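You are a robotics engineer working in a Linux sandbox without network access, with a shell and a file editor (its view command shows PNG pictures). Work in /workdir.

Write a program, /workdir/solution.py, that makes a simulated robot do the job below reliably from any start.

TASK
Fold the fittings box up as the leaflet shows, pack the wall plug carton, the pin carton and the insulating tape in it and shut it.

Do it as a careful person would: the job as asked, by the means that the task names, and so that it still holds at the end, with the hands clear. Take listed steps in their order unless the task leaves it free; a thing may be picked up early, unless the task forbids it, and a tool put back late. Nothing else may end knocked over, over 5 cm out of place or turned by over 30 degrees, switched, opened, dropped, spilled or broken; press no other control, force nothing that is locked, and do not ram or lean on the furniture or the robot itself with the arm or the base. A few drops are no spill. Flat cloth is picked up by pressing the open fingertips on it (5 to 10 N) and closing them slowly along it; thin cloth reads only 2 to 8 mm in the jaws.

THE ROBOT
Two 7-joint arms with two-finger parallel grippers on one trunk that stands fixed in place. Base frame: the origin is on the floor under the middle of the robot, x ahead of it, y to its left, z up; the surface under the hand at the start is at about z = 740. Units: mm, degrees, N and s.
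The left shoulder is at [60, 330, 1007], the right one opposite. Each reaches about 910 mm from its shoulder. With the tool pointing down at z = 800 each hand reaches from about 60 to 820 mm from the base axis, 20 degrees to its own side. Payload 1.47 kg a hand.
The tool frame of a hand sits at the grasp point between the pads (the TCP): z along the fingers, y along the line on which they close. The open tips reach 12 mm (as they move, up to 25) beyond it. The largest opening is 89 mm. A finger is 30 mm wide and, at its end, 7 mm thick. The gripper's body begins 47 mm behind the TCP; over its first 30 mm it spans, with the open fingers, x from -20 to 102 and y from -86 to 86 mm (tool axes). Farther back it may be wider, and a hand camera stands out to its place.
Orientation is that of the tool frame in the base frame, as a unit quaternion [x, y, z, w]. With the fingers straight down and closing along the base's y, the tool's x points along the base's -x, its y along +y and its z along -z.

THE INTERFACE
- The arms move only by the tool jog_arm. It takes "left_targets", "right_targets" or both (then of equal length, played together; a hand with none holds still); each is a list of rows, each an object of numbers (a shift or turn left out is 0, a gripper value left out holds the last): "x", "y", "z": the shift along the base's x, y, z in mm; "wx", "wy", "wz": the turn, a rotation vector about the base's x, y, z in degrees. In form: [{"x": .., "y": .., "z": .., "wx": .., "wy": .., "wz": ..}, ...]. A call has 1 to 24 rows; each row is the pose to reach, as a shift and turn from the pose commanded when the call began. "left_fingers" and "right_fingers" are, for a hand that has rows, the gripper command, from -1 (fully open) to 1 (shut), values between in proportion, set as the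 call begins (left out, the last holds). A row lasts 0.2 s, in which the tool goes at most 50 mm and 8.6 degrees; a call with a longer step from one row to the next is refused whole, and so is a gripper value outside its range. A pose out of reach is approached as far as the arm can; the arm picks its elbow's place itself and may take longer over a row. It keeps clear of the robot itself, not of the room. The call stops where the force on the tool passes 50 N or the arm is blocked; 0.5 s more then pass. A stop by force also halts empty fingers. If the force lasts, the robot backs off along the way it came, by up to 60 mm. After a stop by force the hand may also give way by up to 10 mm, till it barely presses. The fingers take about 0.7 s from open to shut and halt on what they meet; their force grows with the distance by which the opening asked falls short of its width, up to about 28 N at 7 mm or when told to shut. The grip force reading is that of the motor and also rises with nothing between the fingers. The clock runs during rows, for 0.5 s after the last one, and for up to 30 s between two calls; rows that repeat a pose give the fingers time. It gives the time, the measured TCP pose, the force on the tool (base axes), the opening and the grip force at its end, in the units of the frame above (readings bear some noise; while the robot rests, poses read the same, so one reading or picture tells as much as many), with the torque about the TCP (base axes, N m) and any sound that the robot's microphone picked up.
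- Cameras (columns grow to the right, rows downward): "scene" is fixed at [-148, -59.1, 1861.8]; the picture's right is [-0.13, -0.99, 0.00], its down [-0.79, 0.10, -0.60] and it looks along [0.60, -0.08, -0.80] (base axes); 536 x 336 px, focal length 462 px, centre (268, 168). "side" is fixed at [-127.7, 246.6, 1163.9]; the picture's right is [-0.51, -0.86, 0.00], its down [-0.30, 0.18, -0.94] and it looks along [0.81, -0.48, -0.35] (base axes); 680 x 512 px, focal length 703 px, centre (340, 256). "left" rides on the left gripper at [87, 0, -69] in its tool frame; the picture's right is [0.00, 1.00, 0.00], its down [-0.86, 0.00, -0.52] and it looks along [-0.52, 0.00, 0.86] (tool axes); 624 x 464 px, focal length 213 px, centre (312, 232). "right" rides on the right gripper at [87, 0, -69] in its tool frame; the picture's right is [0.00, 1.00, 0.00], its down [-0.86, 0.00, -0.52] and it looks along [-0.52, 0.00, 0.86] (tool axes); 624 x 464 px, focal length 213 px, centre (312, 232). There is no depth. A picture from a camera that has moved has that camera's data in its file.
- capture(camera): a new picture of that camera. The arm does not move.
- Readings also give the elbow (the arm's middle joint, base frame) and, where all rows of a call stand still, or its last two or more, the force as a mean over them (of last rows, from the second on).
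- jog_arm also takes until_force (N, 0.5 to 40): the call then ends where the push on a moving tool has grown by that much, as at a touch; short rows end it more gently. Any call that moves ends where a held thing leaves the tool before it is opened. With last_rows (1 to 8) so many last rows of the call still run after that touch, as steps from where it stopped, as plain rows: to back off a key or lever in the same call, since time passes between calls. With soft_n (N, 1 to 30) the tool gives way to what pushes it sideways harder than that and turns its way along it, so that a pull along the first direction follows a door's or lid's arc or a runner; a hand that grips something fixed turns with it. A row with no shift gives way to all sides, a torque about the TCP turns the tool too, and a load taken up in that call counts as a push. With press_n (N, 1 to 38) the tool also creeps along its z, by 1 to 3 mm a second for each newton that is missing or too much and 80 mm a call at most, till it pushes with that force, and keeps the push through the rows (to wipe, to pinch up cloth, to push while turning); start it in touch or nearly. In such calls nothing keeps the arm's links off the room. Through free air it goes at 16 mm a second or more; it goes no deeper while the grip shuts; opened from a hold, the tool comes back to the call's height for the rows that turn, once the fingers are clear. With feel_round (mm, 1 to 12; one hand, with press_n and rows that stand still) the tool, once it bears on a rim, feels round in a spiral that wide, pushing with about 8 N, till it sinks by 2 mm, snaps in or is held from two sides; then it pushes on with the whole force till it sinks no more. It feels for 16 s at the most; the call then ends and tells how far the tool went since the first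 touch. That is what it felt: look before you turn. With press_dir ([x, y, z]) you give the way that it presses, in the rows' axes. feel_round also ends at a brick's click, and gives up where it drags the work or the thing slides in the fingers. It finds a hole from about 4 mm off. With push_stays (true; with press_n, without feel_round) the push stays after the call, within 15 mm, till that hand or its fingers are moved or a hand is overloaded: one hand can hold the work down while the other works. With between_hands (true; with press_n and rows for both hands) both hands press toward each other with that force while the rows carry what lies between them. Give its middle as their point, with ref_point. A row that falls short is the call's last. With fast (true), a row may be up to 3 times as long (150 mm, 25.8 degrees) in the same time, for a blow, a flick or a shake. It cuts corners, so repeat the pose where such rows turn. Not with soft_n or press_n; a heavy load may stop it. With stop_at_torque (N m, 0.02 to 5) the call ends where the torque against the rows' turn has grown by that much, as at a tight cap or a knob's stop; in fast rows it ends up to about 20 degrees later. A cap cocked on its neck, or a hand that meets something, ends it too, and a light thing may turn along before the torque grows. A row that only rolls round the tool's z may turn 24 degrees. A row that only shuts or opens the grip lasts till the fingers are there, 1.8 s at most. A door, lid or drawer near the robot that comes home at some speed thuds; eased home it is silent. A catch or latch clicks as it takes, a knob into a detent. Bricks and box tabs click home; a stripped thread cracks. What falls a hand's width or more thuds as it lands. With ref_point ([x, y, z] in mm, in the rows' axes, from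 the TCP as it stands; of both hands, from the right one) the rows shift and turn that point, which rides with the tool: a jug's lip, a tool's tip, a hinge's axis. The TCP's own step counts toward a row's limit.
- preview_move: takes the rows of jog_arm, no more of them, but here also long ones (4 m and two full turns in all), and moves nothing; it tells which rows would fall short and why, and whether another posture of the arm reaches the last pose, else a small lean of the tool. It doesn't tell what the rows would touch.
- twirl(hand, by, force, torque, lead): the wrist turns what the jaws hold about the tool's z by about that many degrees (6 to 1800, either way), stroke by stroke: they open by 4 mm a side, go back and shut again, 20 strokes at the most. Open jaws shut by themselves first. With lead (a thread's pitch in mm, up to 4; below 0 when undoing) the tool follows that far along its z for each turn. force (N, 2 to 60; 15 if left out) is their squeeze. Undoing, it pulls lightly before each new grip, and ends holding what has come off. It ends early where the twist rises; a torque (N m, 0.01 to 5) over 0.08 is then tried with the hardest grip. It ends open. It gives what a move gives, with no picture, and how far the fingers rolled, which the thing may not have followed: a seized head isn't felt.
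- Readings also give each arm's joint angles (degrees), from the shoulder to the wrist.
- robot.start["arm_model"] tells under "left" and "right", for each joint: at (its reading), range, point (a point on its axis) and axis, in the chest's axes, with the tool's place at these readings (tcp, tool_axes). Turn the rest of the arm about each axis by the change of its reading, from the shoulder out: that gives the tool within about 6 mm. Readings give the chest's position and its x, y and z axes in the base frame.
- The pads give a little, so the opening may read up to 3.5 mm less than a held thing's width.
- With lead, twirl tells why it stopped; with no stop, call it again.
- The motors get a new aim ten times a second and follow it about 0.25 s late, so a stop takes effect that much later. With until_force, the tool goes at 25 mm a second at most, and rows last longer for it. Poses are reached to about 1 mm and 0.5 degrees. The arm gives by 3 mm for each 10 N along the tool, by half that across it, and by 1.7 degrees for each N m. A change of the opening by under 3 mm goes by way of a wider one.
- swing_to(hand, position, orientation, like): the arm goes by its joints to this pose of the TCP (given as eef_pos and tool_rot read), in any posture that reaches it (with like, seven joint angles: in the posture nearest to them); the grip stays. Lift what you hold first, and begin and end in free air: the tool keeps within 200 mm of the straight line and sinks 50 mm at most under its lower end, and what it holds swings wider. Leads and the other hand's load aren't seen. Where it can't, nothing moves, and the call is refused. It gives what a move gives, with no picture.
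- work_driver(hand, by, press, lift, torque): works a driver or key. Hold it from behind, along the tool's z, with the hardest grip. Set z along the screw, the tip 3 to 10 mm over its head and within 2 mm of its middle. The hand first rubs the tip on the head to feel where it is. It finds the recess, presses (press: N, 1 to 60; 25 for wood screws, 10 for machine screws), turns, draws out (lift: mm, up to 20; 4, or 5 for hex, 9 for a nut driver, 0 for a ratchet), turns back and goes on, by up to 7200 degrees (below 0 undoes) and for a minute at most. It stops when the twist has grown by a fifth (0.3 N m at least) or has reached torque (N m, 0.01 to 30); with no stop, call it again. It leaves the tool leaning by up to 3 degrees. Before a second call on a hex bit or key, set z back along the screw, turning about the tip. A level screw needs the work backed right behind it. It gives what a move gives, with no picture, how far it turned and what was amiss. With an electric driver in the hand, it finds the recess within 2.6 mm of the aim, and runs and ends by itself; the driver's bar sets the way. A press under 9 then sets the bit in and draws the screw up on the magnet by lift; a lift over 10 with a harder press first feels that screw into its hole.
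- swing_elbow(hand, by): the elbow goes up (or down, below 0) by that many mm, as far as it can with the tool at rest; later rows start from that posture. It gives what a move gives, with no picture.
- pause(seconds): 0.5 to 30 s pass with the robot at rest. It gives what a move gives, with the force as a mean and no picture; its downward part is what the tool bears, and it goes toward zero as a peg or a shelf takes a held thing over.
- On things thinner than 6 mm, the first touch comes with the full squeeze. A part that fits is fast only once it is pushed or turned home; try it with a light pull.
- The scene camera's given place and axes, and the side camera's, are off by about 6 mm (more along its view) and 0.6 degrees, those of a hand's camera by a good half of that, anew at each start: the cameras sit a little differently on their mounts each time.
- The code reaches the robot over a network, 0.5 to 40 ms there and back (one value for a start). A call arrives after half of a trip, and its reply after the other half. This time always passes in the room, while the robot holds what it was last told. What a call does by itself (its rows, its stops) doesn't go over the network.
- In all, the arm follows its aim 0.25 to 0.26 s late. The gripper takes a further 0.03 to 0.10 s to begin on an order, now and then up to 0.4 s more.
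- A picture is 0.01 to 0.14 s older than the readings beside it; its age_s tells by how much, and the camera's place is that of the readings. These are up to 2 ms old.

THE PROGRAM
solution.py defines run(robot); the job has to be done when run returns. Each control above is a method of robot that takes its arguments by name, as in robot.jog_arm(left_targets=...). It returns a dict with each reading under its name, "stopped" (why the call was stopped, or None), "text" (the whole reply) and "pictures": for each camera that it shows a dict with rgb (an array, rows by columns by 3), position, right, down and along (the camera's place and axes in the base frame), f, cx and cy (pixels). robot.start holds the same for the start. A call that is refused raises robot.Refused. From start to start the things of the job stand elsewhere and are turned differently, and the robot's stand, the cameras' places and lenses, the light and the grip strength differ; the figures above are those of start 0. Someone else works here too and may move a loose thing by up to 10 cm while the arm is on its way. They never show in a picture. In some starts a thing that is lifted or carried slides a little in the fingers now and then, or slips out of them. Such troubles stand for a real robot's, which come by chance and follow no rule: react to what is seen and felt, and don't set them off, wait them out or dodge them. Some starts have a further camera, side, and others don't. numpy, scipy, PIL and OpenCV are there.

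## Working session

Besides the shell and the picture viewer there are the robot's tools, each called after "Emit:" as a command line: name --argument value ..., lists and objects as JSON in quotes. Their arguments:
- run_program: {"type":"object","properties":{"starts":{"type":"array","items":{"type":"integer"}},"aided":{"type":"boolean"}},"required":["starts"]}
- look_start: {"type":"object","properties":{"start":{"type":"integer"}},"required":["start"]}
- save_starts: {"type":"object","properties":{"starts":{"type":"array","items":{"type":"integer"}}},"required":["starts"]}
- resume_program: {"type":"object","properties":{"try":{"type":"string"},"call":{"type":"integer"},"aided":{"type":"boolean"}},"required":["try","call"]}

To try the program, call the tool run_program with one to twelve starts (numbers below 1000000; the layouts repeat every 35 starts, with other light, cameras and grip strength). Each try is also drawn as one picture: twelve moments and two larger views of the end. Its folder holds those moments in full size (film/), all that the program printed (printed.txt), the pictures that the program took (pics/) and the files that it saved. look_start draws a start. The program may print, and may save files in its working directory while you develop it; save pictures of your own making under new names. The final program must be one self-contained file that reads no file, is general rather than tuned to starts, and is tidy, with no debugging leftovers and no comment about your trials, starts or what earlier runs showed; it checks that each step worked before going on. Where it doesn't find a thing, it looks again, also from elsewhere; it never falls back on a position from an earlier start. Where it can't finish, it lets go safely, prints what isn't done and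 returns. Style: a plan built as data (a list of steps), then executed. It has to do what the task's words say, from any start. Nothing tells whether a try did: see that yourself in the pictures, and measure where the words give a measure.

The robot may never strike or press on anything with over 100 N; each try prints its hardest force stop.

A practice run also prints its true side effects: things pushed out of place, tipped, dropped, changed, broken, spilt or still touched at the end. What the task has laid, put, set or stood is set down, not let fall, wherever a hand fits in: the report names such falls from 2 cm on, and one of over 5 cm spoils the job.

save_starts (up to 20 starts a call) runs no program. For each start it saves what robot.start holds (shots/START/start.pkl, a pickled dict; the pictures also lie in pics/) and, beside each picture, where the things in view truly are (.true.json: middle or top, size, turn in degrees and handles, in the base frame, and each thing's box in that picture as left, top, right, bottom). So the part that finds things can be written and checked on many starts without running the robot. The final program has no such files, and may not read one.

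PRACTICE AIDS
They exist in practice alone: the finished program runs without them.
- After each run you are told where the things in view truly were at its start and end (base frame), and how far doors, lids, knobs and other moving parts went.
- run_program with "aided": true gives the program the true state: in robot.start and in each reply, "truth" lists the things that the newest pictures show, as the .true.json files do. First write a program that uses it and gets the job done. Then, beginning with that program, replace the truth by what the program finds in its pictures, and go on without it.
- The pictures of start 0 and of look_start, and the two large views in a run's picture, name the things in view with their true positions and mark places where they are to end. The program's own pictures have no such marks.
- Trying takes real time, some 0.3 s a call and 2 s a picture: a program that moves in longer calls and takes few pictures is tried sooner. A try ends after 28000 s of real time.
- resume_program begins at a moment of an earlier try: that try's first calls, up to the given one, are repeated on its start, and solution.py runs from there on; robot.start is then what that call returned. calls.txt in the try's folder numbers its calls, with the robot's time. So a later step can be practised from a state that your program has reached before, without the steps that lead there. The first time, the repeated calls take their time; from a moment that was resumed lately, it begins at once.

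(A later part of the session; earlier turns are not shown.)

```bash
cd /workdir; sed -n 1,420p w/p4.py
```

```text
# ---------------------------------------------------------------- hand ways, in the box's axes, for its left side

FRONT_CREASE, BACK_CREASE = vec(0, -48.6, 1), vec(0, 48.3, 1)
LID_CREASE, TUCK_CREASE = vec(0, 52, 53), vec(0, 56, 147.3)
FLOOR_GRIP = tip((40, -33, 1), aim(Y, X))
FRONT_GRIP = tip((45, -75, 1), aim(rot(Z, 15) @ Y, X))
EARS_GRIP = tip((-77.5, 9, 16), lean(-90, 38, -90))
WALL_GRIP = tip((-78.5, 0, 22), lean(0, 0, -90))
LID_GRIP = tip((-25, 56, 125), lean(0, 0, 180))
PACKING_TILT = 10   # a packing hand leans away from the open lid by this much
REFETCH = 80        # the penalty for having to move a thing once more
UPRIGHT = [(-PACKING_TILT, 0)]
IN_TRAY = lean(-90, PACKING_TILT, -90)
GATE = np.array([(215, 45, 36), (150, -5, 45)])     # things are carried round the open lid's side through these points
OVERHANG = 17       # how far the floor's middle is from the table's edge when the blank is gripped
PITCH = 12          # a hand that takes flat card slopes by this much, which keeps its wrist above the robot's base


def poke(u, v, z, tilt, yaw=0, width=0, finger=0):
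    """The fingertips at a point, coming from the left with the camera to the front."""
    return tip((u, v, z), rot(Z, yaw) @ lean(180, tilt, -90), width, finger)


def raised(pose, height):
    return Pose((*pose.p[:2], max(height, pose.p[2])), pose.R)


def under_card(grip):
    """A sloping hand whose open fingers lie above and below flat card, without lifting it."""
    return about(grip(0, 0, TIP), X, -PITCH) * grip + -5 * Z


def front_way(start, end):
    """Raises the front wall while the box goes from one place to another (base axes)."""
    return [mix(start, end, t) * about(FRONT_CREASE, X, -PITCH - (90 - PITCH) * t) * FRONT_GRIP for t in np.linspace(0, 1, 9)]


def floor_way(blank):
    """Comes up to the overhanging blank, reaches in over its front wall and lifts its floor (base axes)."""
    reach = under_card(FLOOR_GRIP)
    return [blank * pose for pose in (reach + vec(0, -80, 100), reach + vec(0, -80, 7), reach, about(BACK_CREASE, X, -PITCH) * FLOOR_GRIP)]


def edge_ways(edge):
    """Folds the back wall against the table's edge (base axes): the way there, the last push, the way back."""
    def held(pitch, d, z):
        return edge * Pose((0, d, z), rot(X, -pitch)) * Pose(-BACK_CREASE) * FLOOR_GRIP

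    def sunk(pitch, angle, off=0):
        c, s = cos_sin(angle)
        return held(pitch, -43 * c - s - off, c - 43 * s)

    there = [held(PITCH, 55, 2), held(22, 30, 1), held(45, -10, 1), held(60, -40, 1)] + [sunk(60, a) for a in (20, 40, 60, 76)]
    back = [sunk(45, 82, 7), sunk(32, 82, 12), held(28, -25, 13)] + [held(PITCH, OVERHANG + 48, z) for z in (13, 1)]
    return there, [sunk(60, a) for a in (82, 86, 90, 94, 98)], back


def ear_ways(back):
    """Pushes an ear round, far past square: the way there and the way out."""
    sign = -1 if back else 1

    def behind(angle, off=0):
        c, s = cos_sin(angle)
        if back:
            radius, tilt, yaw, crease = 32, 57, np.interp(angle, (0, 70, 140), (0, 15, 18)), vec(-78.4, 52.5, 20)
        else:
            radius, tilt, yaw, crease = np.interp(angle, (20, 60, 120, 145), (30, 21, 21, 30)), 45, 0, vec(-78.4, -48.5, 13)
        touch = crease + radius * vec(-c, sign * s, 0) + (1 + off) * vec(-s, -sign * c, 0)
        return poke(*touch + rot(Z, yaw) @ vec(-4, sign * np.clip(angle - 90, -15, 15), 0), tilt, yaw)

    there = [behind(0, 10) + vec(-45, 0, 15), behind(0, 10)] + [behind(a) for a in (20, 40, 60, 75, 90, 105, 120, 135, 150, 172 if back else 165)]
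    return there, [behind(a, 3) for a in (145, 120, 105, 90)] + [behind(90) + vec(-70, 0, 15)]


def ears_pitched(angle):
    """Pitching the pinched ears toward each other draws the back wall upright."""
    return about(vec(-78, -7, 26), X, -angle) * EARS_GRIP + vec(0, 0, -4)


def under_flap(u, z, tilt, width=0):
    return poke(u, 0, z, tilt, 0, width, -1)


def outside_wall(u, z, tilt, width):
    return poke(u, 0, z, tilt, 0, width, 1)


def behind_wing(angle, off=0):
    c, s = cos_sin(angle)
    touch = vec(-72.5, 55, 108) + np.interp(angle, (120, 160), (28, 33)) * vec(-c, -s, 0) + (1 + off) * vec(-s, c, 0)
    R = rot(Z, np.interp(angle, (0, 60, 150), (-15, 0, 15))) @ lean(180, 60, 0)
    return tip(touch + vec(-5 * s, -7 * np.clip((angle - 90) / 20, -1, 1), 0), R)


def tuck_bent(angle):
    return about(TUCK_CREASE, X, angle) * tip((-12, 56, 165), lean(0, 40, 0))


def over_lid(radius, angle, pitch, finger):
    """One of two parted fingertips on an arc about the lid's crease."""
    c, s = cos_sin(angle)
    return tip(LID_CREASE + radius * vec(0, -s, c), lean(-90, pitch, 0), 36, finger)


def lid_way(ajar):
    """Straddles the edge of a lid that leans forward by so much, which curls the tuck in, and draws it down."""
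    arc = [over_lid(87, angle, np.interp(angle, (25, 80), (0, 25)), 1) for angle in np.linspace(ajar + 12, 86, 11)]
    return [arc[0] + rot(X, ajar) @ (50 * Z)] + arc


SIDE_VIEW = poke(-190, 20, 110, 50)
NUDGE = [poke(*point, 58, -20) for point in ((-150, 90, 30), (-74, 90, 24), (-66, 70, 26), (-66, 63, 26), (-66, 63, 26), (-66, 66, 26),
                                             (-66, 70, 26), (-66, 74, 26), (-74, 90, 24), (-160, 90, 30))]
EARS_WAY = [SIDE_VIEW] + [pose for back in (True, False) for way in ear_ways(back) for pose in way]
PINCH_WAY = [EARS_GRIP + 80 * Z, EARS_GRIP, ears_pitched(38)]
ROLL_WAY = [under_flap(-215, 110, 52), under_flap(-215, 12, 52), under_flap(-128, 66, 45), outside_wall(-84, 33, 45, 40), outside_wall(-83, 14, 0, 40)]
WING_IN = [behind_wing(0, 18) + vec(-70, 0, 30), behind_wing(0, 18)] + [behind_wing(a) for a in (10, 30, 50, 70, 90, 110, 130, 150, 164)]
WING_OUT = [behind_wing(a, 4) for a in (150, 125, 100, 85)] + [behind_wing(85) + vec(-70, -10, 40), behind_wing(85) + vec(-110, -10, 130)]
BACKSTOP = [poke(0, 66, 36, 64, -24) + shift for shift in (vec(-190, 10, 90), vec(-130, 30, 20), vec(0, 12, 0), 0)]
TUCK_WAY = [tuck_bent(a) for a in (0, 15, 30, 50, 70, 88, 105)]
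PUSH_LID = [over_lid(*row, -1) for row in ((57, 73, 18), (59, 78, 10), (61, 83, 2), (62, 87, -4), (62, 91, -8))]


def for_side(way, side):
    return [sided(pose, side) for pose in way]


HANDY = ((535, 472, 430), (10, -95, 210), (-91, -74, -62))     # x, y and yaw that suit both arms at a table turned -90, -45 and 0
TURNED = flat(362, 205, -130, TOP), flat(388, 205, -112, TOP)  # at a table turned 0, for the left ears and for shutting
LEFT_EARS = [('left', EARS_WAY[::3]), ('left', NUDGE[:4])]
FOLDING = [(hand, for_side(ROLL_WAY, hand)) for hand in HANDS] + [
    ('right', for_side(EARS_WAY[::3], 'right')), ('left', PINCH_WAY), ('right', front_way(Pose(), Pose())[-1:])]
CLOSING = [('left', BACKSTOP), ('right', [sided(LID_GRIP, 'right')] + TUCK_WAY[::3]), ('left', [LID_GRIP + 90 * Z, LID_GRIP])] + [
    (hand, for_side(WING_IN[::3], hand)) for hand in HANDS] + [('right', lid_way(0)[::5] + PUSH_LID[-1:])] + [
    (hand, [Pose((0, 0, z), IN_TRAY) for z in (150, 30)]) for hand in HANDS]


def hand_balls(way, width=0):
    """Balls (middle and radius) round a hand in each pose of a way."""
    balls = np.vstack([Arm.fingers(width), Arm.HAND[:-1]])
    return np.vstack([np.c_[pose(balls[:, :3]), balls[:, 3]] for pose in way])


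def tray_solids(pose, height=193):
    return {'tray': (pose, vec(-80, -50, 0), vec(80, 50, 54)), 'lid': (pose, vec(-110, 48, 0), vec(110, 66, height))}


def card_balls(way, folds):
    """Points all over the card, all along its way."""
    points = np.vstack([part for rim, _ in Box(Pose(), folds).rims() for part in (rim[::2], (rim[::4] + rim.mean(0)) / 2)])
    return np.vstack([np.c_[pose(points), np.zeros(len(points))] for pose in along(way, 25, 5)])


def lowest(balls, table):
    return balls[balls[:, 2] - balls[:, 3] < table + 32]


LOW_WAYS = [for_side(way, hand) for way in (ROLL_WAY[:3], EARS_WAY) for hand in HANDS] + [NUDGE, PINCH_WAY]
HANDS_SWEEP = lowest(np.vstack([hand_balls(along(way)) for way in LOW_WAYS]), 0)


@dataclass
class Carry:
    """A way to move a thing: the hand, its pose on the thing, and the width that it grips."""
    name: str
    hand: str
    grasp: Pose
    width: float

    def way(self, route):
        return [place * self.grasp for place in route]

    def lengthways(self, place):
        """The level direction in which the fingers do not centre the thing."""
        return unit((place * self.grasp).R[:, 0] * (1, 1, 0))

    def approach(self, place):
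        """Two poses over a thing: one in free air, and one from which the camera sees it well."""
        hover = place * self.grasp * Pose((0, 0, -60)) + 50 * Z
        return [hover + 110 * Z, hover]

    def whole_way(self, route):
        return self.approach(route[0]) + self.way(route)

    def slot(self, tray):
        return Pose(tray(THINGS[self.name].slot), tray.R @ IN_TRAY @ self.grasp.R.T)

    def route_to(self, tray, start, side, turn, spot):
        """The thing's poses on its way round one side of the open lid. At a spot it is turned by about so much."""
        turn += wrapped(self.slot(tray).yaw - start.yaw - turn)
        route = [start + 32 * Z] + [Pose(tray(*spot, 32), rot(Z, turn * t) @ start.R) for t in (0, 0.33, 0.66, 1)]
        (wide, level, z), gate = GATE
        onward = [(side * max(side * spot[0], wide), spot[1], z), (side * wide, min(spot[1], level), z), gate * (side, 1, 1)]
        return route + [Pose(tray(point), route[-1].R) for point in onward]

    def route_into(self, tray, side):
        slot, (u, v, _) = self.slot(tray), THINGS[self.name].slot
        return [Pose(tray(*point, 70), slot.R) for point in (GATE[1, :2] * (side, 1), (u, -6), (u, v))] + [slot]


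# ---------------------------------------------------------------- the job

class Job:
    """What is known of the box, the table and the things, and the steps that work on them."""

    def __init__(self, robot):
        self.rig = Rig(robot)
        self.eyes = Eyes(self.rig)
        self.rig.solids['trunk'] = (Pose(), vec(-150, -430, 0), vec(155, 430, 740))
        self.box = self.table = None
        self.edge = self.earing = self.folding = self.closing = None       # the places of the work, in its order
        self.things = {}        # name: pose of each thing that lies on the table
        self.views = []         # the latest pictures of the box

    # ---- looking

    def on_box(self, way, side='left'):
        return self.box.pose * sided(way, side) if isinstance(way, Pose) else [self.on_box(pose, side) for pose in way]

    def nearer(self, point):
        return min(HANDS, key=lambda hand: np.linalg.norm(point - self.rig.arm[hand].shoulder))

    def lookout(self, hand, point, bearing=0, distance=280, tilt=0):
        """A pose from which a hand's camera sees a point; far points are seen with a lean."""
        out = (point - self.rig.arm[hand].shoulder)[:2]
        R = lean(bearing_of(-out), max(tilt, np.interp(np.linalg.norm(out), (450, 900), (0, 45))), bearing_of(out) + bearing)
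        return Pose(point - distance * R[:, 2], R)

    def look_from(self, hand, pose):
        self.rig.enter(hand, [pose])
        self.rig.grip(hand, 0)
        return self.eyes.view(hand)

    def rest(self, *hands):
        for hand in hands:
            home = Pose((390, -410 * SIDE[hand], TOP + 290), lean(0, 0, 0))
            if gap(self.rig.aimed[hand], home)[0] > 20:
                self.rig.enter(hand, [home])

    def views_from(self, hands, rise):
        """What some hands see; those that hold no card go so much higher for it."""
        places = {hand: self.rig.aimed[hand] for hand in hands if rise and not 1 < self.rig.width(hand) < 9}
        if places:
            self.rig.both({hand: pose + rise * Z for hand, pose in places.items()})
        self.rig.wait(0.5)
        views = [self.eyes.view(hand) for hand in hands]
        if places:
            self.rig.both(places)
        return views

    def see(self, hands=HANDS, **spread):
        """Finds the box anew. Creases that are named may be that far from what is expected; returns all angles."""
        spread = {name.replace('_', ' '): value for name, value in spread.items()}
        spread.setdefault('others', 4)
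        for rise in (0, 40, 90):
            self.views = self.views_from(hands, rise)
            fits = [self.eyes.fit(self.views, self.box, spread)]
            if fits[0][1] < 0.6:
                fits.append(self.eyes.fit(self.views, self.eyes.search(self.views, self.box, 120, (-25, 0, 25)), spread))
            box, found = max(fits, key=lambda fit: fit[1])
            if found > 0.3:
                self.settle(box.pose)
                return box.folds
        raise Failed('the box is not to be seen')

    def settle(self, pose):
        """Notes where the box stands, for the arms to keep clear of it."""
        self.box.pose = pose
        if self.box.folds['back']:
            self.rig.card = tray_solids(pose, 54 if self.box.folds['lid'] > 45 else 193)

    def on_table(self, point, margin=0):
        t, d = self.table.inv()(point)[:2]
        return t > margin and margin < d < self.rig.solids['wall'][1][1] - margin and t < 780

    def overboard(self, points):
        """A penalty for carrying a thing through points from which it could fall off the table."""
        return np.maximum(0, 35 - self.table.inv()(points)[:, :2].min(1)).sum() / 2

    def in_box(self, point):
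        return box_distance(self.box.pose.inv()(point)[:2], vec(-70, -42), vec(70, 42)) == 0

    def look_for(self, name):
        """Looks for a thing where it was last seen, then over the box and all along the table."""
        spots = [self.things[name].p] if name in self.things else []
        for spot in spots + [self.box.pose.p] + [self.table(t, d, 0) for t, d in ((100, 280), (550, 230), (100, 80), (330, 250), (750, 200))]:
            hand = self.nearer(spot)
            self.rest(OTHER[hand])
            pose = self.eyes.thing([self.look_from(hand, self.lookout(hand, spot, distance=300))], THINGS[name], TOP, self.on_table)
            if pose:
                self.things[name] = pose
                break
        self.rest(hand)
        return pose

    def find(self, name):
        if not self.look_for(name):
            raise Failed(f'the {name} is not to be found')

    def note_room(self, views):
        self.table = self.eyes.table(views, self.box.pose)
        left, front = self.eyes.stand(views, self.table, self.box.pose) - 10
        self.rig.solids.update(table=(self.table, vec(0, 0, -TOP), vec(1500, 800, -20)),
                               leaflet=(self.table * Pose((left, front, 0), rot(X, -27)), vec(0, 0, 0), vec(1100, 100, 300)),
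                               others=(self.table, vec(695, 220, 0), vec(1500, 600, 110)),
                               wall=(self.table, vec(-1500, front + 195, -TOP), vec(2500, front + 300, 2000)))

    def survey(self):
        """Finds the blank, the table and the things, and from several views how the cameras sit."""
        views = [self.eyes.view(hand, self.rig.robot.start['pictures'][hand]) for hand in HANDS]
        self.box = self.eyes.blank(views)
        if self.box:
            self.note_room(views)
        self.rest('left')
        for attempt in range(3):
            for hand in ('right', 'left'):
                spot = self.box.pose(0, 40, 0) if self.box else vec(550, -250 * SIDE[hand], TOP)
                views += [self.look_from(hand, self.lookout(hand, spot, *how)) for how in ((-65, 310), (65, 240))]
                self.rest(hand)
            self.box = self.eyes.blank(views[-2:]) or self.eyes.blank(views[-4:])
            if self.box:
                self.box, found = self.eyes.fit(views[-4:] if attempt else views, self.box, {'others': 0.3}, calibrate=True)
                if min(self.eyes.fit([view], self.box, {'others': 0.3}, fixed=True)[1] for view in views[-4:]) > 0.5:
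                    break
        else:
            raise Failed('the blank is not to be found')
        self.box = Box(self.box.pose)
        self.note_room(views)
        for name, thing in THINGS.items():
            pose = self.eyes.thing(views, thing, TOP, self.on_table)
            if pose:
                self.things[name] = pose
            else:
                self.find(name)
        self.rest(*HANDS)

    # ---- choosing places

    def easiest(self, places, ways):
        """Of the best few (penalty, place) options, the place at which the arms get through some (hand, way) pairs best."""
        return cheapest(best_few(places, 60), lambda place, _: (self.rig.ease(hand, [place * pose for pose in way]) for hand, way in ways))[1]

    def choose_places(self):
        """Where to fold the back wall, the left ears and the side walls, and where to pack and shut the box.
        At a table beside the robot, the box is turned for the left hand to pass the leaflet."""
        front, sideways = self.table.inv()(self.rig.solids['leaflet'][0].p)[1], self.table.yaw > -30

        def round_about(wanted):
            for x, y, yaw in itertools.product(range(-45, 46, 15), range(-90, 91, 15), range(-8, 9, 4)):
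                place = shifted(wanted, x, y, yaw)
                t, d = self.table.inv()(place([(u, v, 0) for u in (-80, 80) for v in (-50, 55)]))[:, :2].T
                if t.min() > (0 if sideways else 20) and d.min() > (-40 if sideways else -15) and d.max() < front - 130:
                    yield (x ** 2 + (y / 2) ** 2 + (5 * yaw) ** 2) / 35 + max(0, -d.min() - 35 * sideways), place

        def hindrance(place):
            rooms = [room_between(HANDS_SWEEP[::3], THINGS[name].solid(place.inv() * spot)) for name, spot in self.things.items()]
            return 10 * np.sum(np.array(rooms) < 14) + max(0, self.table.inv()(place(-250, 145, 0))[1] - front + 90) / 4

        handy = flat(*(np.interp(self.table.yaw, (-90, -45, 0), values) for values in HANDY), TOP)
        options = [(cost + hindrance(place), place) for cost, place in round_about(handy)]
        self.earing = self.folding = self.closing = self.easiest(options, FOLDING if sideways else FOLDING + LEFT_EARS)
        if sideways:
            self.earing = self.easiest(round_about(TURNED[0]), LEFT_EARS)
            self.closing = TURNED[1]
        gates = GATE * (-1, 1, 1) if sideways else np.vstack([GATE, GATE * (-1, 1, 1)])
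        self.closing = self.easiest([(cost + self.overboard(place(gates)), place) for cost, place in round_about(self.closing)], CLOSING)
        edges = [self.table * flat(t, 0, 0) for t in range(220, 461, 20)]
        self.edge = min(edges, key=lambda edge: gap(edge, self.box.pose)[0] / 8
                        + self.rig.ease('right', self.edge_way(edge * flat(0, OVERHANG, 0), edge)))

    def edge_way(self, blank, edge):
        """All that the right hand does from coming up to the blank until it holds the front wall upright."""
        there, _, back = edge_ways(edge)
        return floor_way(blank) + there[1::2] + back[1:] + front_way(blank, self.earing)[::2]

    # ---- moving things

    def room_for(self, balls, name, tray=None):
        """The least gap between some balls and what stands on the table, one thing aside."""
        solids = [solid for key, solid in (self.rig.solids | (tray_solids(tray) if tray else self.rig.card)).items() if key != 'table']
        solids += [THINGS[key].solid(place) for key, place in self.things.items() if key != name]
        return min(room_between(balls, solid) for solid in solids)

    def grasps(self, name, place, leans, tray=None):
        """Some (penalty, carry) options for taking a thing with a hand that is tilted and turned as given."""
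        thing = THINGS[name]
        bearings = range(0, 360, 45) if thing.round else (0, 180) if tray else (0, 90, 180, 270)
        for hand, bearing, (tilt, skew) in itertools.product(HANDS, bearings, leans):
            width = thing.size[1] if bearing % 180 == 0 else thing.size[0]
            grasp = flat(0, 0, bearing + skew) * tip((-tilt / 7, 0, 6 + 10 * abs(cos_sin(tilt)[1])), lean(180, tilt, 0), width)
            stretch = self.rig.arm[hand].stretch(place * grasp)
            if stretch < 680:
                squeeze = max(0, 6 - self.room_for(hand_balls([place * grasp], min(width + 24, WIDE)), name, tray))
                cost = max(tilt, 0) / 4 + 1.5 * abs(skew) + (width - thing.size[1]) / 3 + max(0, stretch - 600) / 2 + 12 * squeeze
                yield cost, Carry(name, hand, grasp, width)

    def packing(self, name, start, tray, limit):
        """The penalty and the best choice for taking a thing from above and bringing it into the tray."""
        u, v = tray.inv()(start.p)[:2]
        options = []
        for (cost, carry), side in itertools.product(self.grasps(name, start, UPRIGHT, tray), (-1, 1)):
            first, last = carry.way([start, carry.slot(tray)])
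            outward = [bearing_of(pose.p - self.rig.arm[carry.hand].shoulder) for pose in (first, last)]
            least = wrapped(last.yaw - first.yaw)
            for turn in (least - 360, least, least + 360):
                roll = wrapped(first.yaw - outward[0]) + turn + outward[0] - outward[1]
                if abs(turn) < 260 and abs(roll) < 215:
                    options += [(cost + abs(turn) / 15 + 10 * (side != SIDE[carry.hand]) + k, (carry, side, turn, spot))
                                for k, spot in enumerate(((u, v), (255 * side, v), (255 * side, 60)))]

        def further(choice, _):
            carry, side = choice[:2]
            route = carry.route_to(tray, start, *choice[1:])
            steps = along(route, 40, 20)
            yield self.overboard([place.p for place in steps])
            yield 6 * max(0, 10 - self.room_for(hand_balls(carry.way(steps), carry.width), name, tray))
            yield self.rig.ease(carry.hand, carry.whole_way([start] + route + carry.route_into(tray, side)))
```

```bash
cd /workdir; sed -n 421,700p w/p4.py
```

```text
        return cheapest(options, further, limit)

    def free_spots(self, carry, busy):
        """Some (penalty, route) options for setting a thing down where it is clear of some balls, the nearest first."""
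        name, thing, start, arm = carry.name, THINGS[carry.name], self.things[carry.name], self.rig.arm[carry.hand]
        spots = self.table(grid(np.arange(45, 646, 20), np.arange(45, 566, 20), [0]).reshape(-1, 3))
        spots = spots[cKDTree(busy[:, :2]).query(spots[:, :2])[0] > thing.size[1] / 2 + 12]
        for spot, turn in itertools.product(sorted(spots, key=lambda spot: np.linalg.norm(spot - start.p)), (0, -50, 50, -100, 100)):
            swung = bearing_of(spot - arm.shoulder) - bearing_of(start.p - arm.shoulder)
            end = flat(*spot[:2], start.yaw + swung + turn, TOP)
            if not 330 < arm.stretch(end * carry.grasp) < 635:
                continue
            corners = np.c_[end(thing.corners), np.full(len(thing.corners), 5)]
            room = self.room_for(np.vstack([hand_balls(carry.way([end]), carry.width + 24), corners]), name)
            if room > 8 and room_between(busy, thing.solid(end)) > 13:
                route = [mix(start, end, t) + 35 * Z for t in (0.2, 0.4, 0.6, 0.8, 1)] + [end]
                if self.room_for(hand_balls(carry.way(route), carry.width), name) > 8:
                    brink = max(0, 70 - self.table.inv()(spot)[:2].min())
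                    yield np.linalg.norm(spot - start.p) / 25 + abs(turn) / 15 + max(0, 30 - room) / 2 + brink / 3, route

    def parking(self, name, busy, dislike, limit):
        """The best carry and route that move a thing clear of some balls, to where it is easy to pack from."""
        start, options = self.things[name], []
        for tilt in (0, 25, 42, 55, 66):
            grasps = best_few(self.grasps(name, start, [(tilt, skew) for skew in (0, -15, 15, -30, 30)]), 6)
            for cost, carry in best_few([(cost + self.rig.ease(carry.hand, carry.whole_way([start])) / 2, carry) for cost, carry in grasps], 2):
                for extra, route in itertools.islice(self.free_spots(carry, busy), 120 if cost < limit else 0):
                    awkward = min([REFETCH] + [grasp[0] for grasp in self.grasps(name, route[-1], UPRIGHT, self.closing)])
                    options.append((cost + extra + awkward + dislike(route[-1]), (carry, route, awkward)))

        def further(choice, margin):
            carry, route, awkward = choice
            yield self.rig.ease(carry.hand, carry.whole_way([start] + route[-2:]))
            yield self.packing(name, route[-1], self.closing, min(margin + awkward, REFETCH))[0] - awkward

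        choice = cheapest(best_few(options, 60), further, limit)[1]
        return choice and choice[:2]

    def has(self, carry):
        """Whether a hand holds its thing. If not, it draws back and the thing is looked for."""
        rig, hand = self.rig, carry.hand
        if abs(rig.width(hand) - carry.width) < 6:
            return True
        self.things[carry.name] = flat(*rig.at(hand).p[:2], 0, TOP)
        rig.let_go(hand, min(rig.width(hand) + 8, WIDE))
        rig.go(hand, raised(rig.aimed[hand], TOP + 240))
        self.find(carry.name)
        return False

    def take(self, carry, route):
        """Grips a thing by its middle after a last look at it, in a posture that suits its route. Says whether that worked."""
        rig, hand, thing, known = self.rig, carry.hand, THINGS[carry.name], self.things[carry.name]
        wide = min(carry.width + 24, WIDE)
        self.rest(OTHER[hand])
        rig.enter(hand, carry.whole_way([known] + route))
        for again in (True, False):
            above, hover = carry.approach(known)
            rig.go(hand, hover, wide)
            seen = self.eyes.thing(self.views_from([hand], 0), thing, TOP, self.on_table) or known
            turn = 0 if thing.round else wrapped(2 * (seen.yaw - known.yaw)) / 2
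            self.things[carry.name] = seen = flat(*seen.p[:2], known.yaw + turn, TOP)
            if gap(seen, known)[0] > 25 or abs(turn) > 25:
                rig.go(hand, above)
                return False
            rig.go(hand, seen * carry.grasp + 35 * Z)
            if not rig.move({hand: seen * carry.grasp}, step=8, until_force=8):
                rig.grip(hand, 0)
            if not self.has(carry):
                return False
            shift = self.eyes.view(hand).shift_of(thing, seen, carry.lengthways(seen))
            if abs(shift) < 8 or not again:
                return True
            known = seen + shift * carry.lengthways(seen)
            rig.let_go(hand, wide)
            rig.go(hand, rig.aimed[hand] + 35 * Z)

    def bring(self, carry, route):
        """Carries a thing through some poses of its own. Says whether it is still held."""
        way = carry.way(route)
        stopped = self.rig.move({carry.hand: [raised(self.rig.aimed[carry.hand], way[0].p[2])] + way}, step=30)
        if not self.has(carry):
            return False
        if stopped:
            raise Failed(stopped)
        return True

    def set_down(self, carry, place, play):
        """Lowers a thing till it touches, and lets go if that is at its place. Says whether it was."""
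        rig, hand, goal = self.rig, carry.hand, place * carry.grasp
        above = rig.aimed[hand]
        rig.move({hand: goal + -8 * Z}, step=8, until_force=3)
        there = rig.at(hand).p[2] < goal.p[2] + 13
        if there:
            rig.let_go(hand, min(rig.width(hand) + play, WIDE))
            self.things[carry.name] = place
        rig.go(hand, raised(above, goal.p[2] + 50), step=25)
        return there

    def park(self, carry, route):
        """Moves a thing along a route on the table; if its end is taken, it goes back and all things are looked for anew."""
        if not self.take(carry, route):
            return
        home = self.things[carry.name]
        for way in (route, route[-2::-1] + [home + 35 * Z, home]):
            if not self.bring(carry, way[:-1]):
                return
            if self.set_down(carry, way[-1], 20):
                break
        else:
            raise Failed(f'the {carry.name} cannot be set down')
        self.rig.go(carry.hand, carry.approach(way[-1])[0])
        if way is not route:
            for name in list(self.things):
                self.find(name)

    def make_room(self, for_folding):
        """Puts aside what lies on the blank or in its way to the edge; later, what is in the way of the folding."""
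        goal = self.edge * flat(0, OVERHANG, 0)
        busy = card_balls([self.box.pose, goal], {})
        later = np.vstack([lowest(card_balls([goal, self.earing, self.folding, self.closing], {'back': 70}), TOP)]
                          + [np.c_[place(HANDS_SWEEP[:, :3]), HANDS_SWEEP[:, 3]] for place in {self.earing, self.folding}])
        if for_folding:
            busy = np.vstack([busy, later])
        for _ in range(9):
            names = [name for name, place in self.things.items() if room_between(busy, THINGS[name].solid(place)) < 10]
            if not names:
                return
            for name in sorted(names, key=lambda name: -self.table.inv()(self.things[name].p)[1]):
                choice = self.parking(name, busy, lambda place: 40 * (room_between(later, THINGS[name].solid(place)) < 12), 450)
                if choice:
                    self.park(*choice)
                    break
            else:
                raise Failed(f'there is no room to put the {name} aside')
        raise Failed('things stay in the way')

    # ---- folding the tray

    def overhangs(self):
        """Whether the blank lies so that a finger can go under its floor, clear of the table's edge."""
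        off = self.edge.inv() * self.box.pose
        return abs(off.p[0]) < 35 and abs(off.yaw) < 10 and -33 < off([(25, -33, 0), (55, -33, 0)])[:, 1].max() < -8

    def slide_to_edge(self):
        """Presses on the blank and slides it till its front hangs over the table's edge. The card lags behind the fingers."""
        rig, goal = self.rig, self.edge * flat(0, OVERHANG - 5, 0)
        hand = self.nearer(self.box.pose.p)
        self.rest(OTHER[hand])
        grips = [tip((0, 70, 0), lean(0, 0, bearing), WIDE) for bearing in (-90, 0, 90, 180)]
        press = min(grips, key=lambda grip: rig.ease(hand, [self.on_box(grip) + 230 * Z, self.on_box(grip), goal * grip]))
        rig.enter(hand, [self.on_box(press) + 230 * Z, self.on_box(press), goal * press])
        rig.grip(hand, WIDE)
        self.see([hand], others=0.5)
        for gain in (1.1, 1.25, 1.25, 1.25, 1.5, 1.5, 1.5, 1.5, 1.5):
            if self.overhangs():
                return
            start = self.box.pose
            end = mix(start, goal, gain + 4 / max(*gap(start, goal), 4))
            rig.go(hand, start * press + 14 * Z)
            if not rig.move({hand: [start * press + -3 * Z] * 2}, step=7):
                rig.move({hand: end * press + -3 * Z}, step=25)
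            rig.go(hand, [rig.aimed[hand] + 33 * Z, goal * press + 230 * Z])
            self.see([hand], others=0.5)
        raise Failed('the blank does not slide')

    def holds_card(self, hand, thickness=2):
        return 0.45 * thickness < self.rig.width(hand) < thickness + 3.5

    def pinch(self, hand, thickness=2):
        for _ in range(2):
            self.rig.grip(hand, 0)
            if self.holds_card(hand, thickness):
                return
        raise Failed(f'the {hand} hand missed the card')

    def pinch_floor(self):
        way = floor_way(self.box.pose)
        self.rig.go('right', way[2], step=15)
        self.rig.go('right', way[2] + 4 * Z, 12)
        self.rig.go('right', way[3], step=15)
        self.pinch('right')

    def grip_floor(self):
        """The right hand pinches the floor and the front wall together, while the left one watches."""
        rig = self.rig
        for _ in range(3):
            self.rest('right')
            rig.enter('left', [self.lookout('left', self.box.pose(-80, 40, 0), distance=350, tilt=30)])
            rig.grip('left', 0)
            rig.enter('right', self.edge_way(self.box.pose, self.edge))
            rig.grip('right', 26)
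            self.see(['left'], others=0.5)
            if self.overhangs():
                rig.go('right', floor_way(self.box.pose)[1])
                self.pinch_floor()
                return
            self.slide_to_edge()
        raise Failed('the blank does not stay at the edge')

    def fold_back_wall(self):
        """Bends the back wall far past upright against the table's edge, so that it stays up."""
        rig, place = self.rig, self.edge * flat(0, OVERHANG, 0)
        there, push, back = edge_ways(self.edge)
        for again in (True, False):
            try:
                rig.go('right', there, step=25)
                for pose in push:
                    rig.go('right', pose, step=8)
                    if np.linalg.norm(rig.force('right')) > 10:
                        break
                rig.wait(5)
            finally:
                rig.move({'right': push[0]}, step=10)
                rig.go('right', back, step=15)
            rig.grip('right', 12)
            rig.go('right', place * under_card(FLOOR_GRIP) + 4 * Z, step=15)
            rig.go('right', [place * under_card(grip) for grip in (FLOOR_GRIP, FRONT_GRIP)], 26, step=15)
            self.box = self.eyes.fullest(self.eyes.view('left'), Box(place), [{'back': angle} for angle in range(4, 101, 8)])[1]
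            if self.see(['left'], back=10)['back'] > 64:
                return
            if again:
                self.pinch_floor()
        raise Failed('the back wall does not stay up')

    def raise_front_wall(self):
        """The right hand takes the front wall alone, turns it upright and keeps hold of it."""
        way = front_way(self.box.pose, self.earing)
        self.rig.go('right', way[0], step=15)
        self.pinch('right')
        self.rig.enter('left', self.ears_way(self.earing, 'left', 130))
        self.rig.go('right', way[1:])
        self.box.folds.update(front=88, back=71)
        self.settle(self.earing)
        if not self.holds_card('right'):
            raise Failed('the front wall slipped out')

    @staticmethod
    def ears_way(place, hand, height=0):
        way = [SIDE_VIEW + vec(-height / 2, 0, height)] + EARS_WAY[::3] + (NUDGE[:4] if hand == 'left' else [])
        return [place * pose for pose in for_side(way, hand)]

    def fold_ears(self, hand):
        """Folds both ears of a side in. On the left the back wall is then nudged forward."""
        rig, ears = self.rig, {f'{hand} back ear': ear_ways(True), f'{hand} front ear': ear_ways(False)}
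        if hand == 'right':
            rig.enter(hand, self.ears_way(self.box.pose, hand, 40))
        rig.go(hand, self.on_box(SIDE_VIEW, hand), 0)
        self.see(back=8)
        for _ in range(3):
            for name, (there, out) in ears.items():
                rig.go(hand, self.on_box(there, hand), step=20)
                rig.wait(4)
                rig.go(hand, self.on_box(out, hand), step=20)
                self.box.folds[name] = 94
            if hand == 'left':
                rig.go(hand, self.on_box(NUDGE), step=25)
                self.box.folds['back'] = 77
            rig.go(hand, self.on_box(SIDE_VIEW, hand))
            self.see(back=8)
            ears = {name: way for name, way in ears.items() if not self.eyes.folded(self.views[HANDS.index(hand):][:1], self.box, name)}
            if not ears:
                return
        raise Failed(f'the {hand} ears do not stay in')

    def hold_ears(self):
        """The left hand pinches the tips of both left ears, which holds the front and the back wall upright."""
        rig = self.rig
        if gap(self.earing, self.folding)[1] > 1:
            self.shift_box(self.folding)
            self.see(back=8)
        rig.enter('left', self.on_box(PINCH_WAY), [self.on_box(way, 'right') for way in (EARS_WAY[::3], ROLL_WAY + [WALL_GRIP + 45 * Z])])
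        rig.go('left', self.on_box(EARS_GRIP + 50 * Z), 24)
        rig.go('left', self.on_box(EARS_GRIP), step=20)
        self.pinch('left')
        rig.go('left', self.on_box([ears_pitched(angle) for angle in (0, 10, 20, 30, 38)]), turn=4)
        rig.let_go('right', 25)
        rig.go('right', rig.aimed['right'] + 110 * Z)
        rig.go('left', rig.aimed['left'] + 3 * Z)
        rig.go('right', rig.aimed['right'] + self.box.pose.R @ vec(80, -60, 40))
        self.box.folds.update({'back': 88, 'left back ear': 90, 'left front ear': 90})
```

```bash
cd /workdir; sed -n 701,950p w/p4.py; cat w/dev2.py
```

```text
        if not self.holds_card('left'):
            raise Failed('the ears slipped out')

    def roll_wall(self, hand):
        """Lifts a side flap, rolls it over the ears and presses the ridge till its tabs click home."""
        rig, holder = self.rig, OTHER[hand]

        def go(*way, width=None, **options):
            rig.go(hand, self.on_box(way, hand), width, **options)

        rig.enter(hand, self.on_box(ROLL_WAY + [WALL_GRIP] * (hand == 'right'), hand))
        rig.grip(hand, 0)
        self.see()
        held, clicks = rig.aimed[holder], rig.clicks
        tilt = about(vec(-81 * SIDE[hand], 0, 0), Y, -9 * SIDE[hand])
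        rig.both({holder: self.box.pose * tilt * self.box.pose.inv() * held, hand: self.on_box(under_flap(-215, 12, 52), hand)}, turn=4)
        go(under_flap(-176, 12, 52), step=20)
        rig.both({holder: held, hand: self.on_box(under_flap(-168, 28, 52), hand)}, turn=4)
        go(under_flap(-150, 50, 50), under_flap(-128, 66, 45), step=15)
        go(under_flap(-122, 66, 45, 40), width=40)
        go(under_flap(-90, 66, 45, 40), step=15)
        go(outside_wall(-84.5, 33, 45, 40), step=15)
        go(outside_wall(-83, 28, 30, 40), outside_wall(-83, 22, 15, 40), outside_wall(-83, 14, 0, 40), step=10, turn=5)
        for across in (-78, -80, -76):
            go(outside_wall(-82.5, 12, 0, 20), width=20)
            rig.grip(hand, 20)
            go(outside_wall(-82, 12, 0, 7), width=0)
            rig.grip(hand, 0)
            rig.grip(hand, 20)
            go(outside_wall(-88, 70, 0, 20))
            go(outside_wall(across, 62, 0, 0), width=0)
            go(outside_wall(across, 46, 0, 0), step=5)
            go(outside_wall(across, 66, 0, 0))
            if rig.clicks > clicks:
                self.box.folds.update({f'{hand} {name}': 90 for name in ('outer', 'ridge', 'inner')})
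                return
            go(outside_wall(-88, 66, 0, 40), width=40)
            go(outside_wall(-88, 14, 0, 40), step=15)
        raise Failed(f'the {hand} wall does not lock')

    def grip_wall(self):
        self.rig.go('right', self.on_box(WALL_GRIP + 45 * Z, 'right'), 24)
        self.rig.go('right', self.on_box(WALL_GRIP, 'right'), step=20)
        self.pinch('right', 6.5)

    def hold_wall(self):
        """The right hand takes the box over by its finished wall."""
        self.grip_wall()
        self.rig.let_go('left', 24)
        self.rig.go('left', [self.rig.aimed['left'] + self.box.pose.R @ shift for shift in (vec(0, 0, 110), vec(-80, -30, 140))])
        self.box.folds.update(front=86, back=86)

    def leave(self, hand):
        """Takes a hand up and off to its own side of the box."""
        local = self.box.pose.inv() * self.rig.aimed[hand]
        height = max(local.p[2], 110)
        self.rig.go(hand, self.on_box([raised(local, height), Pose((230 * SIDE[hand], min(local.p[1], -10), max(height, 190)), local.R)]))

    def shift_box(self, place):
        """The left hand makes way, and the right one slides the box that it holds to a place."""
        self.leave('left')
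        self.rig.go('right', [pose * self.box.pose.inv() * self.rig.aimed['right'] for pose in along([self.box.pose, place])], step=20)
        self.settle(place)

    def release_wall(self):
        self.rig.let_go('right', 18)
        self.leave('right')
        self.see()

    def set_tray(self):
        """Slides the tray, held by its right wall, to where it is packed and shut. A wide turn needs a new grip."""
        if gap(self.box.pose, self.closing)[1] > 20:
            self.leave('left')
            self.release_wall()
            self.rig.enter('right', self.on_box([WALL_GRIP + 130 * Z, WALL_GRIP], 'right') + [self.closing * sided(WALL_GRIP, 'right')])
            self.grip_wall()
        self.shift_box(self.closing)
        self.release_wall()

    # ---- packing and shutting

    def put_in(self, carry, side):
        """Looks where the tray stands, sets a held thing down in it and checks that it lies there."""
        hand = carry.hand
        for _ in range(3):
            self.see([hand])
            place = self.rig.aimed[hand] * carry.grasp.inv()
            shift = np.clip(self.views[0].shift_of(THINGS[carry.name], place, carry.lengthways(place)), -15, 15)
            if abs(shift) > 5:
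                carry.grasp += -shift * carry.lengthways(Pose())
            route = carry.route_into(self.box.pose, side)
            if not self.bring(carry, route[:-1]):
                return
            if self.set_down(carry, route[-1], 8):
                self.rig.go(hand, self.on_box(Pose((0, -15, 190), lean(0, 0, -90))), 60)
                self.see([hand])
                self.leave(hand)
                if not self.eyes.thing(self.views, THINGS[carry.name], route[-1].p[2], self.in_box):
                    self.look_for(carry.name)
                return
            if not self.bring(carry, route[1::-1]):
                return
        raise Failed(f'the {carry.name} does not go into the tray')

    def pack(self, name):
        """Sets a thing down in the tray, after fetching it nearer if it cannot well be taken from above."""
        for _ in range(8):
            start, tray = self.things[name], self.box.pose
            if self.in_box(start.p):
                del self.things[name]
                return
            self.rest(*HANDS)
            cost, choice = self.packing(name, start, tray, 300)
            nearer = self.parking(name, vec(*start.p, 0)[None], lambda place: 0, cost - 20) if cost > REFETCH else None
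            if nearer:
                self.park(*nearer)
            elif choice:
                carry, side = choice[:2]
                route = carry.route_to(tray, start, *choice[1:]) + carry.route_into(tray, side)
                if self.take(carry, route) and self.bring(carry, carry.route_to(tray, self.things[name], *choice[1:])):
                    self.put_in(carry, side)
            else:
                raise Failed(f'the {name} is out of reach')
        raise Failed(f'the {name} could not be packed')

    def fold_wing(self, hand):
        """One hand pinches the upright lid while the other pushes a wing round, far past square."""
        rig, holder, name = self.rig, OTHER[hand], f'{hand} wing'
        rig.enter(holder, self.on_box([LID_GRIP + 110 * Z, LID_GRIP], holder) + (self.on_box(TUCK_WAY[::3]) if holder == 'right' else []))
        rig.grip(holder, 60)
        rig.enter(hand, self.on_box(WING_OUT[-1:] + WING_IN[::2], hand))
        rig.grip(hand, 0)
        self.see()
        rig.go(holder, self.on_box(LID_GRIP + 90 * Z, holder))
        rig.go(holder, self.on_box(LID_GRIP, holder), step=25)
        self.pinch(holder)
        for _ in range(3):
            rig.go(hand, self.on_box(WING_IN, hand), step=20)
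            rig.wait(4)
            rig.go(hand, self.on_box(WING_OUT, hand), step=20)
            self.box.folds[name] = 96
            self.see()
            if self.eyes.folded(self.views, self.box, name):
                break
        else:
            raise Failed(f'the {name} does not stay in')
        if holder == 'left':
            rig.let_go(holder, 30)
            rig.go(holder, [rig.aimed[holder] + self.box.pose.R @ shift for shift in (vec(0, 0, 100), vec(-200, -30, 100))])
            rig.go(hand, rig.aimed[hand] + 40 * Z)

    def fold_tuck(self):
        """The left fingers go behind the box as a stop; the right ones bend the tuck over."""
        rig = self.rig
        rig.enter('left', self.on_box(BACKSTOP), [self.on_box(lid_way(0)[::5] + PUSH_LID[-1:])])
        rig.go('left', self.on_box(BACKSTOP[:-1]), 0)
        rig.go('left', self.on_box(BACKSTOP[-1]), step=10)
        rig.let_go('right', 16)
        rig.go('right', self.on_box(TUCK_WAY[0]))
        self.pinch('right')
        rig.go('right', self.on_box(TUCK_WAY[1:]))
        rig.wait(4)
        rig.go('right', self.on_box([tuck_bent(85), tuck_bent(62)]))
        rig.let_go('right', 20)
        off = rig.aimed['right'] * Pose((0, 0, -55))
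        rig.go('right', [off, off + self.box.pose.R @ vec(0, -25, 60)])
        self.box.folds['tuck'] = 61

    def shut_lid(self):
        """One fingertip draws the lid down with the tuck curled in; the other pushes it home."""
        rig, way = self.rig, lid_way(0)
        above = way[0] + 40 * Z
        rig.enter('right', self.on_box([above] + way[::5] + PUSH_LID[-1:]))
        rig.grip('right', 36)
        for _ in range(3):
            rig.go('right', self.on_box([raised(way[0], 190), way[0]]))
            rig.go('right', self.on_box(way[1:]), step=10)
            rig.go('right', self.on_box(PUSH_LID), step=10, turn=4)
            rig.wait(4)
            rig.go('right', rig.aimed['right'] + 80 * Z, step=15)
            rig.go('right', self.on_box(above))
            self.box.folds.update(back=91, lid=90, tuck=85)
            self.see(['right'])
            ajar, box = self.eyes.fullest(self.views[0], self.box, [{'lid': angle, 'tuck': 62} for angle in range(0, 71, 5)])
            if ajar < 1.15 * self.views[0].support(self.box.pose, self.box.rims()):
                return
            self.box = box
            way = lid_way(self.see(['right'], lid=8, tuck=12)['lid'])
        raise Failed('the lid does not stay shut')

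    def clear_hands(self):
        self.rig.go('left', self.on_box(BACKSTOP[-2::-1]), step=25)
        self.rest(*HANDS)

    def give_up(self):
        """Sets down what the hands hold, opens them a little and draws them back."""
        rig = self.rig
        for hand in HANDS:
            rig.aimed[hand] = rig.at(hand)
            holding = rig.last[hand + '_gripper_force'] > 5
            if holding and rig.width(hand) > 25:
                rig.move({hand: Pose((*rig.aimed[hand].p[:2], TOP + 25), rig.aimed[hand].R)}, step=8, until_force=3)
            if holding:
                rig.let_go(hand, min(rig.width(hand) + 16, WIDE))
            if rig.aimed[hand].p[2] < TOP + 230:
                back = rig.aimed[hand] * Pose((0, 0, -90))
                rig.move({hand: [back, raised(back, TOP + 250)]}, step=20)


PLAN = [
    ('find the box and the things', Job.survey),
    ('choose where to work', Job.choose_places),
    ("clear the blank's way", Job.make_room, False),
    ('slide the blank to the edge', Job.slide_to_edge),
    ('make room for folding', Job.make_room, True),
    ('grip the blank', Job.grip_floor),
    ('fold the back wall up', Job.fold_back_wall),
    ('fold the front wall up', Job.raise_front_wall),
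    ('fold the left ears in', Job.fold_ears, 'left'),
    ('hold the walls by the left ears', Job.hold_ears),
    ('fold the right ears in', Job.fold_ears, 'right'),
    ('roll the right wall', Job.roll_wall, 'right'),
    ('hold the right wall', Job.hold_wall),
    ('roll the left wall', Job.roll_wall, 'left'),
    ('set the tray down', Job.set_tray),
    ('pack the wall plug carton', Job.pack, 'wall plug carton'),
    ('pack the pin carton', Job.pack, 'pin carton'),
    ('pack the insulating tape', Job.pack, 'insulating tape'),
    ('fold the right wing in', Job.fold_wing, 'right'),
    ('fold the left wing in', Job.fold_wing, 'left'),
    ('fold the tuck', Job.fold_tuck),
    ('shut the lid', Job.shut_lid),
    ('take the hands away', Job.clear_hands),
]


def run(robot):
    job = Job(robot)
    for done, (title, step, *arguments) in enumerate(PLAN):
        try:
            step(job, *arguments)
        except (Failed, robot.Refused) as trouble:
            print(f'Could not {title}: {trouble}.')
            print('Not done:', '; '.join(entry[0] for entry in PLAN[done:]))
            job.give_up()
            return
    print('The box is folded, packed and shut.')


# ================================================================ dev harness (never in the final program)
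import pickle, time, traceback
np.set_printoptions(precision=1, suppress=True, linewidth=200)
LOG = open('log.txt', 'w')
def say(*a): print(*a, file=LOG, flush=True)
class DevRig(Rig):
    n = 0
    def __init__(self, robot):
        super().__init__(robot); self.T = {}; self.note(robot.start)
    def note(self, rep):
        for t in rep.get('truth') or []: self.T[t['name'].replace('fittings box ', '')] = dict(t, t=self.last['time'])
    def call(self, control, **a):
        self.n += 1
        try: rep = super().call(control, **a)
        except self.robot.Refused as e: say('   REFUSED', control, str(e)[:200]); raise
        self.note(rep)
        if rep.get('stopped') and 'as much as was asked' not in rep['stopped']: say(f'   [{self.n}] stopped:', rep['stopped'][:90], self.width('left'), self.width('right'))
        for l in rep.get('text', '').split('\n'):
            if l.startswith('heard'): say(f'   [{self.n}]', l[:80])
        if control != 'capture':
            print(self.n, control, f"{self.last['time']:.0f}", self.state(), *(f"{h[0]}: {self.at(h).p.round()} F{self.force(h).round()} w{self.width(h)} {self.J(h)}" for h in HANDS), file=FULL, flush=True)
            for h in HANDS:
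                if np.linalg.norm(self.force(h)) > 22: say(f'   [{self.n}] force', h, self.force(h))
        if control == 'swing_to' and np.abs(np.array(a['like']) - self.last[a['hand'] + '_joint angles']).max() > 12: say('   swing wanted', np.round(a['like']), 'got', self.J(a['hand']))
        return rep
    def ranked_postures(self, hand, way, pa):
        q, c = super().ranked_postures(hand, way, pa)
        if c[0] > 70: say('   posture', hand, np.round(np.degrees(q[0])), 'cost', round(c[0]))
        return q, c
    def J(self, h): return np.round(self.last[h + '_joint angles']).astype(int)
    def true_box(self):
        t = self.T.get('fittings box'); return t and flat(*t['centre'][:2], t['yaw'], TOP)
    def state(self):
        sh = lambda n: ''.join(w[0] for w in n.replace('wing', 'G').split()).upper()
        done = self.clicks > 1
        s = ' '.join(f"{sh(n)}={t['now']:.0f}" + ('' if t['t'] == self.last['time'] else '?') for n, t in sorted(self.T.items()) if abs(t.get('now', 0)) > 2.5 and not (done and ('ear' in n or n.count(' ') > 1 and 'wing' not in n)))
        t = self.T.get('fittings box')
        if t and JOB and JOB[0].box: s += f" | {np.round(JOB[0].box.pose.inv()(t['centre'])).astype(int)} {wrapped(t['yaw'] - JOB[0].box.pose.yaw):.0f} tilt {t['tilt']}"
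        return s
FULL = open('full.txt', 'w'); JOB = []
class DevEyes(Eyes):
    def fit(self, views, box, spread, **k):
        r = super().fit(views, box, spread, **k); self.found = r[1]; return r
    def view(self, hand, picture=None):
        picture = picture or self.rig.picture(hand)
        pickle.dump(dict(hand=hand, pic={k: v for k, v in picture.items() if k != 'rgb'}, bulk=self.rig.bulk(), offsets=self.offsets, tints=self.tints, T=self.rig.T, now=self.rig.last['time'],
                         box=JOB[0].box and (JOB[0].box.pose.p, JOB[0].box.pose.R, JOB[0].box.folds)), open(f'view_{self.rig.n:03d}_{hand}.pkl', 'wb'))
        return super().view(hand, picture)
    def folded(self, views, box, name):
        a = super().folded(views, box, name); sc = [sum(v.rim_seen(Box(box.pose, box.folds | {name: x}), name) for v in views) for x in range(0, 111, 5)]
        say('   folded', name, a, round(max(sc[17:]), 1), round(max(sc[:15]), 1), 5 * int(np.argmax(sc))); return a
    def fullest(self, view, box, guesses):
        a = super().fullest(view, box, guesses)
        if box.folds['lid']: say('   fullest', round(a[0]), a[1].folds['lid'])
        return a
class DevView(View):
    def shift_of(self, thing, place, way):
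        s = super().shift_of(thing, place, way); name = [k for k in THINGS if THINGS[k] is thing][0]; t = JOB[0].rig.T.get(name)
        if t: d = t['centre'] - place(0, 0, thing.size[2] / 2); say(f"   shift [{JOB[0].rig.n}] {name[:4]} seen {s:.0f} true {d @ way:.0f} dz {d[2]:.0f} tilt {t['tilt']}")
        return s
Rig, Eyes0, Eyes, View = DevRig, Eyes, DevEyes, DevView
class DevJob(Job):
    def see(self, *a, **k):
        before = self.box.pose; folds = super().see(*a, **k)
        say(f'   see [{self.rig.n}] found {self.eyes.found:.2f} moved {(before.inv() * self.box.pose).p[:2]} {wrapped(self.box.pose.yaw - before.yaw):.1f} fw {folds["front"]:.0f} bw {folds["back"]:.0f} lid {folds["lid"]:.0f} :', self.rig.state())
        return folds
    def err(self, name):
        t = self.rig.T.get(name); p = self.things.get(name)
        return f"{name[:4]} {(p.p - t['centre'])[:2]} {0 if THINGS[name].round else wrapped(2 * (p.yaw - t['yaw'])) / 2:.0f} z{t['centre'][2] - TOP:.0f} t{t['tilt']}" if t and p else ''
    def survey(self):
        super().survey(); say('   offsets', *[o.round(2).tolist() for o in self.eyes.offsets.values()], 'table', self.table.p[:2], round(self.table.yaw, 2), 'leaflet', self.table.inv()(self.rig.solids['leaflet'][0].p)[:2], *map(self.err, THINGS))
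    def choose_places(self):
        super().choose_places(); say('   W', self.folding.p[:2], round(self.folding.yaw), 'C', self.closing.p[:2], round(self.closing.yaw), 'edge', self.table.inv()(self.edge.p)[0].round())
    def look_for(self, name):
        r = super().look_for(name); say(f'   look_for [{self.rig.n}]', name, bool(r), self.err(name)); return r
    def take(self, c, route):
        a = self.table.inv()(self.things[c.name].p)[:2].round(); r = super().take(c, route)
        say(f'   take [{self.rig.n}]', c.hand, 'tilt', round(math.degrees(math.acos(-c.grasp.R[2, 2]))), round(c.grasp.yaw), a, r, self.rig.width(c.hand), self.err(c.name)); return r
    def set_down(self, c, place, play):
        r = super().set_down(c, place, play)
        say(f'   set_down [{self.rig.n}]', self.table.inv()(place.p)[:2].round(), r, self.err(c.name)); return r
def plain(v):
    if isinstance(v, Pose): return ('#pose', v.p, v.R)
    if isinstance(v, Box): return ('#box', plain(v.pose), v.folds)
    if isinstance(v, dict): return {k: plain(x) for k, x in v.items()}
    if isinstance(v, (tuple, list)): return type(v)(map(plain, v))
    return v
def rich(v):
    if isinstance(v, tuple) and v and isinstance(v[0], str): return Pose(*v[1:]) if v[0] == '#pose' else Box(rich(v[1]), v[2])
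    if isinstance(v, dict): return {k: rich(x) for k, x in v.items()}
    if isinstance(v, (tuple, list)): return type(v)(map(rich, v))
    return v
def run(robot):
    if RESUME:
        st = rich(pickle.load(open(f'/workdir/runs/{RESUME}/state_{FIRST}.pkl', 'rb')))
        class Again:
            Refused = robot.Refused
            start = {**st['rig']['last'], 'arm_model': st['model'], **robot.start}
            def __getattr__(s, k): return getattr(robot, k)
        job = DevJob(Again()); vars(job).update(st['job']); vars(job.rig).update(st['rig']); vars(job.eyes).update(st['eyes'])
    else: job = DevJob(robot)
    JOB.append(job); g = job.rig; t0 = time.time()
    for i, (title, step, *a) in list(enumerate(PLAN))[FIRST:LAST + 1] + [(LAST + 1, (None, None))]:
        pickle.dump(plain(dict(model=g.robot.start['arm_model'], job={k: v for k, v in vars(job).items() if k not in ('rig', 'eyes', 'views')}, eyes=dict(tints=job.eyes.tints, offsets=job.eyes.offsets),
                               rig={**{k: v for k, v in vars(g).items() if k not in ('robot', 'arm')}, 'last': {k: v for k, v in g.last.items() if k != 'pictures'}})), open(f'state_{i}.pkl', 'wb'))
        if not title: break
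        say(f'== {i} {title} [{g.n}] t={g.last["time"]:.0f} real={time.time() - t0:.0f}', g.state())
        try: getattr(job, step.__name__)(*a)
        except (Failed, robot.Refused) as e:
            say('FAILED', e, g.J('left'), g.J('right'), g.state()); print(f'FAILED {i} {title} [{g.n}]: {e}')
            if GIVE_UP: job.give_up()
            return
        except Exception: say(traceback.format_exc()); print('CRASH', i, traceback.format_exc()[-300:]); return
    say('END', g.state(), f'real={time.time() - t0:.0f}'); print('END', g.state())
```

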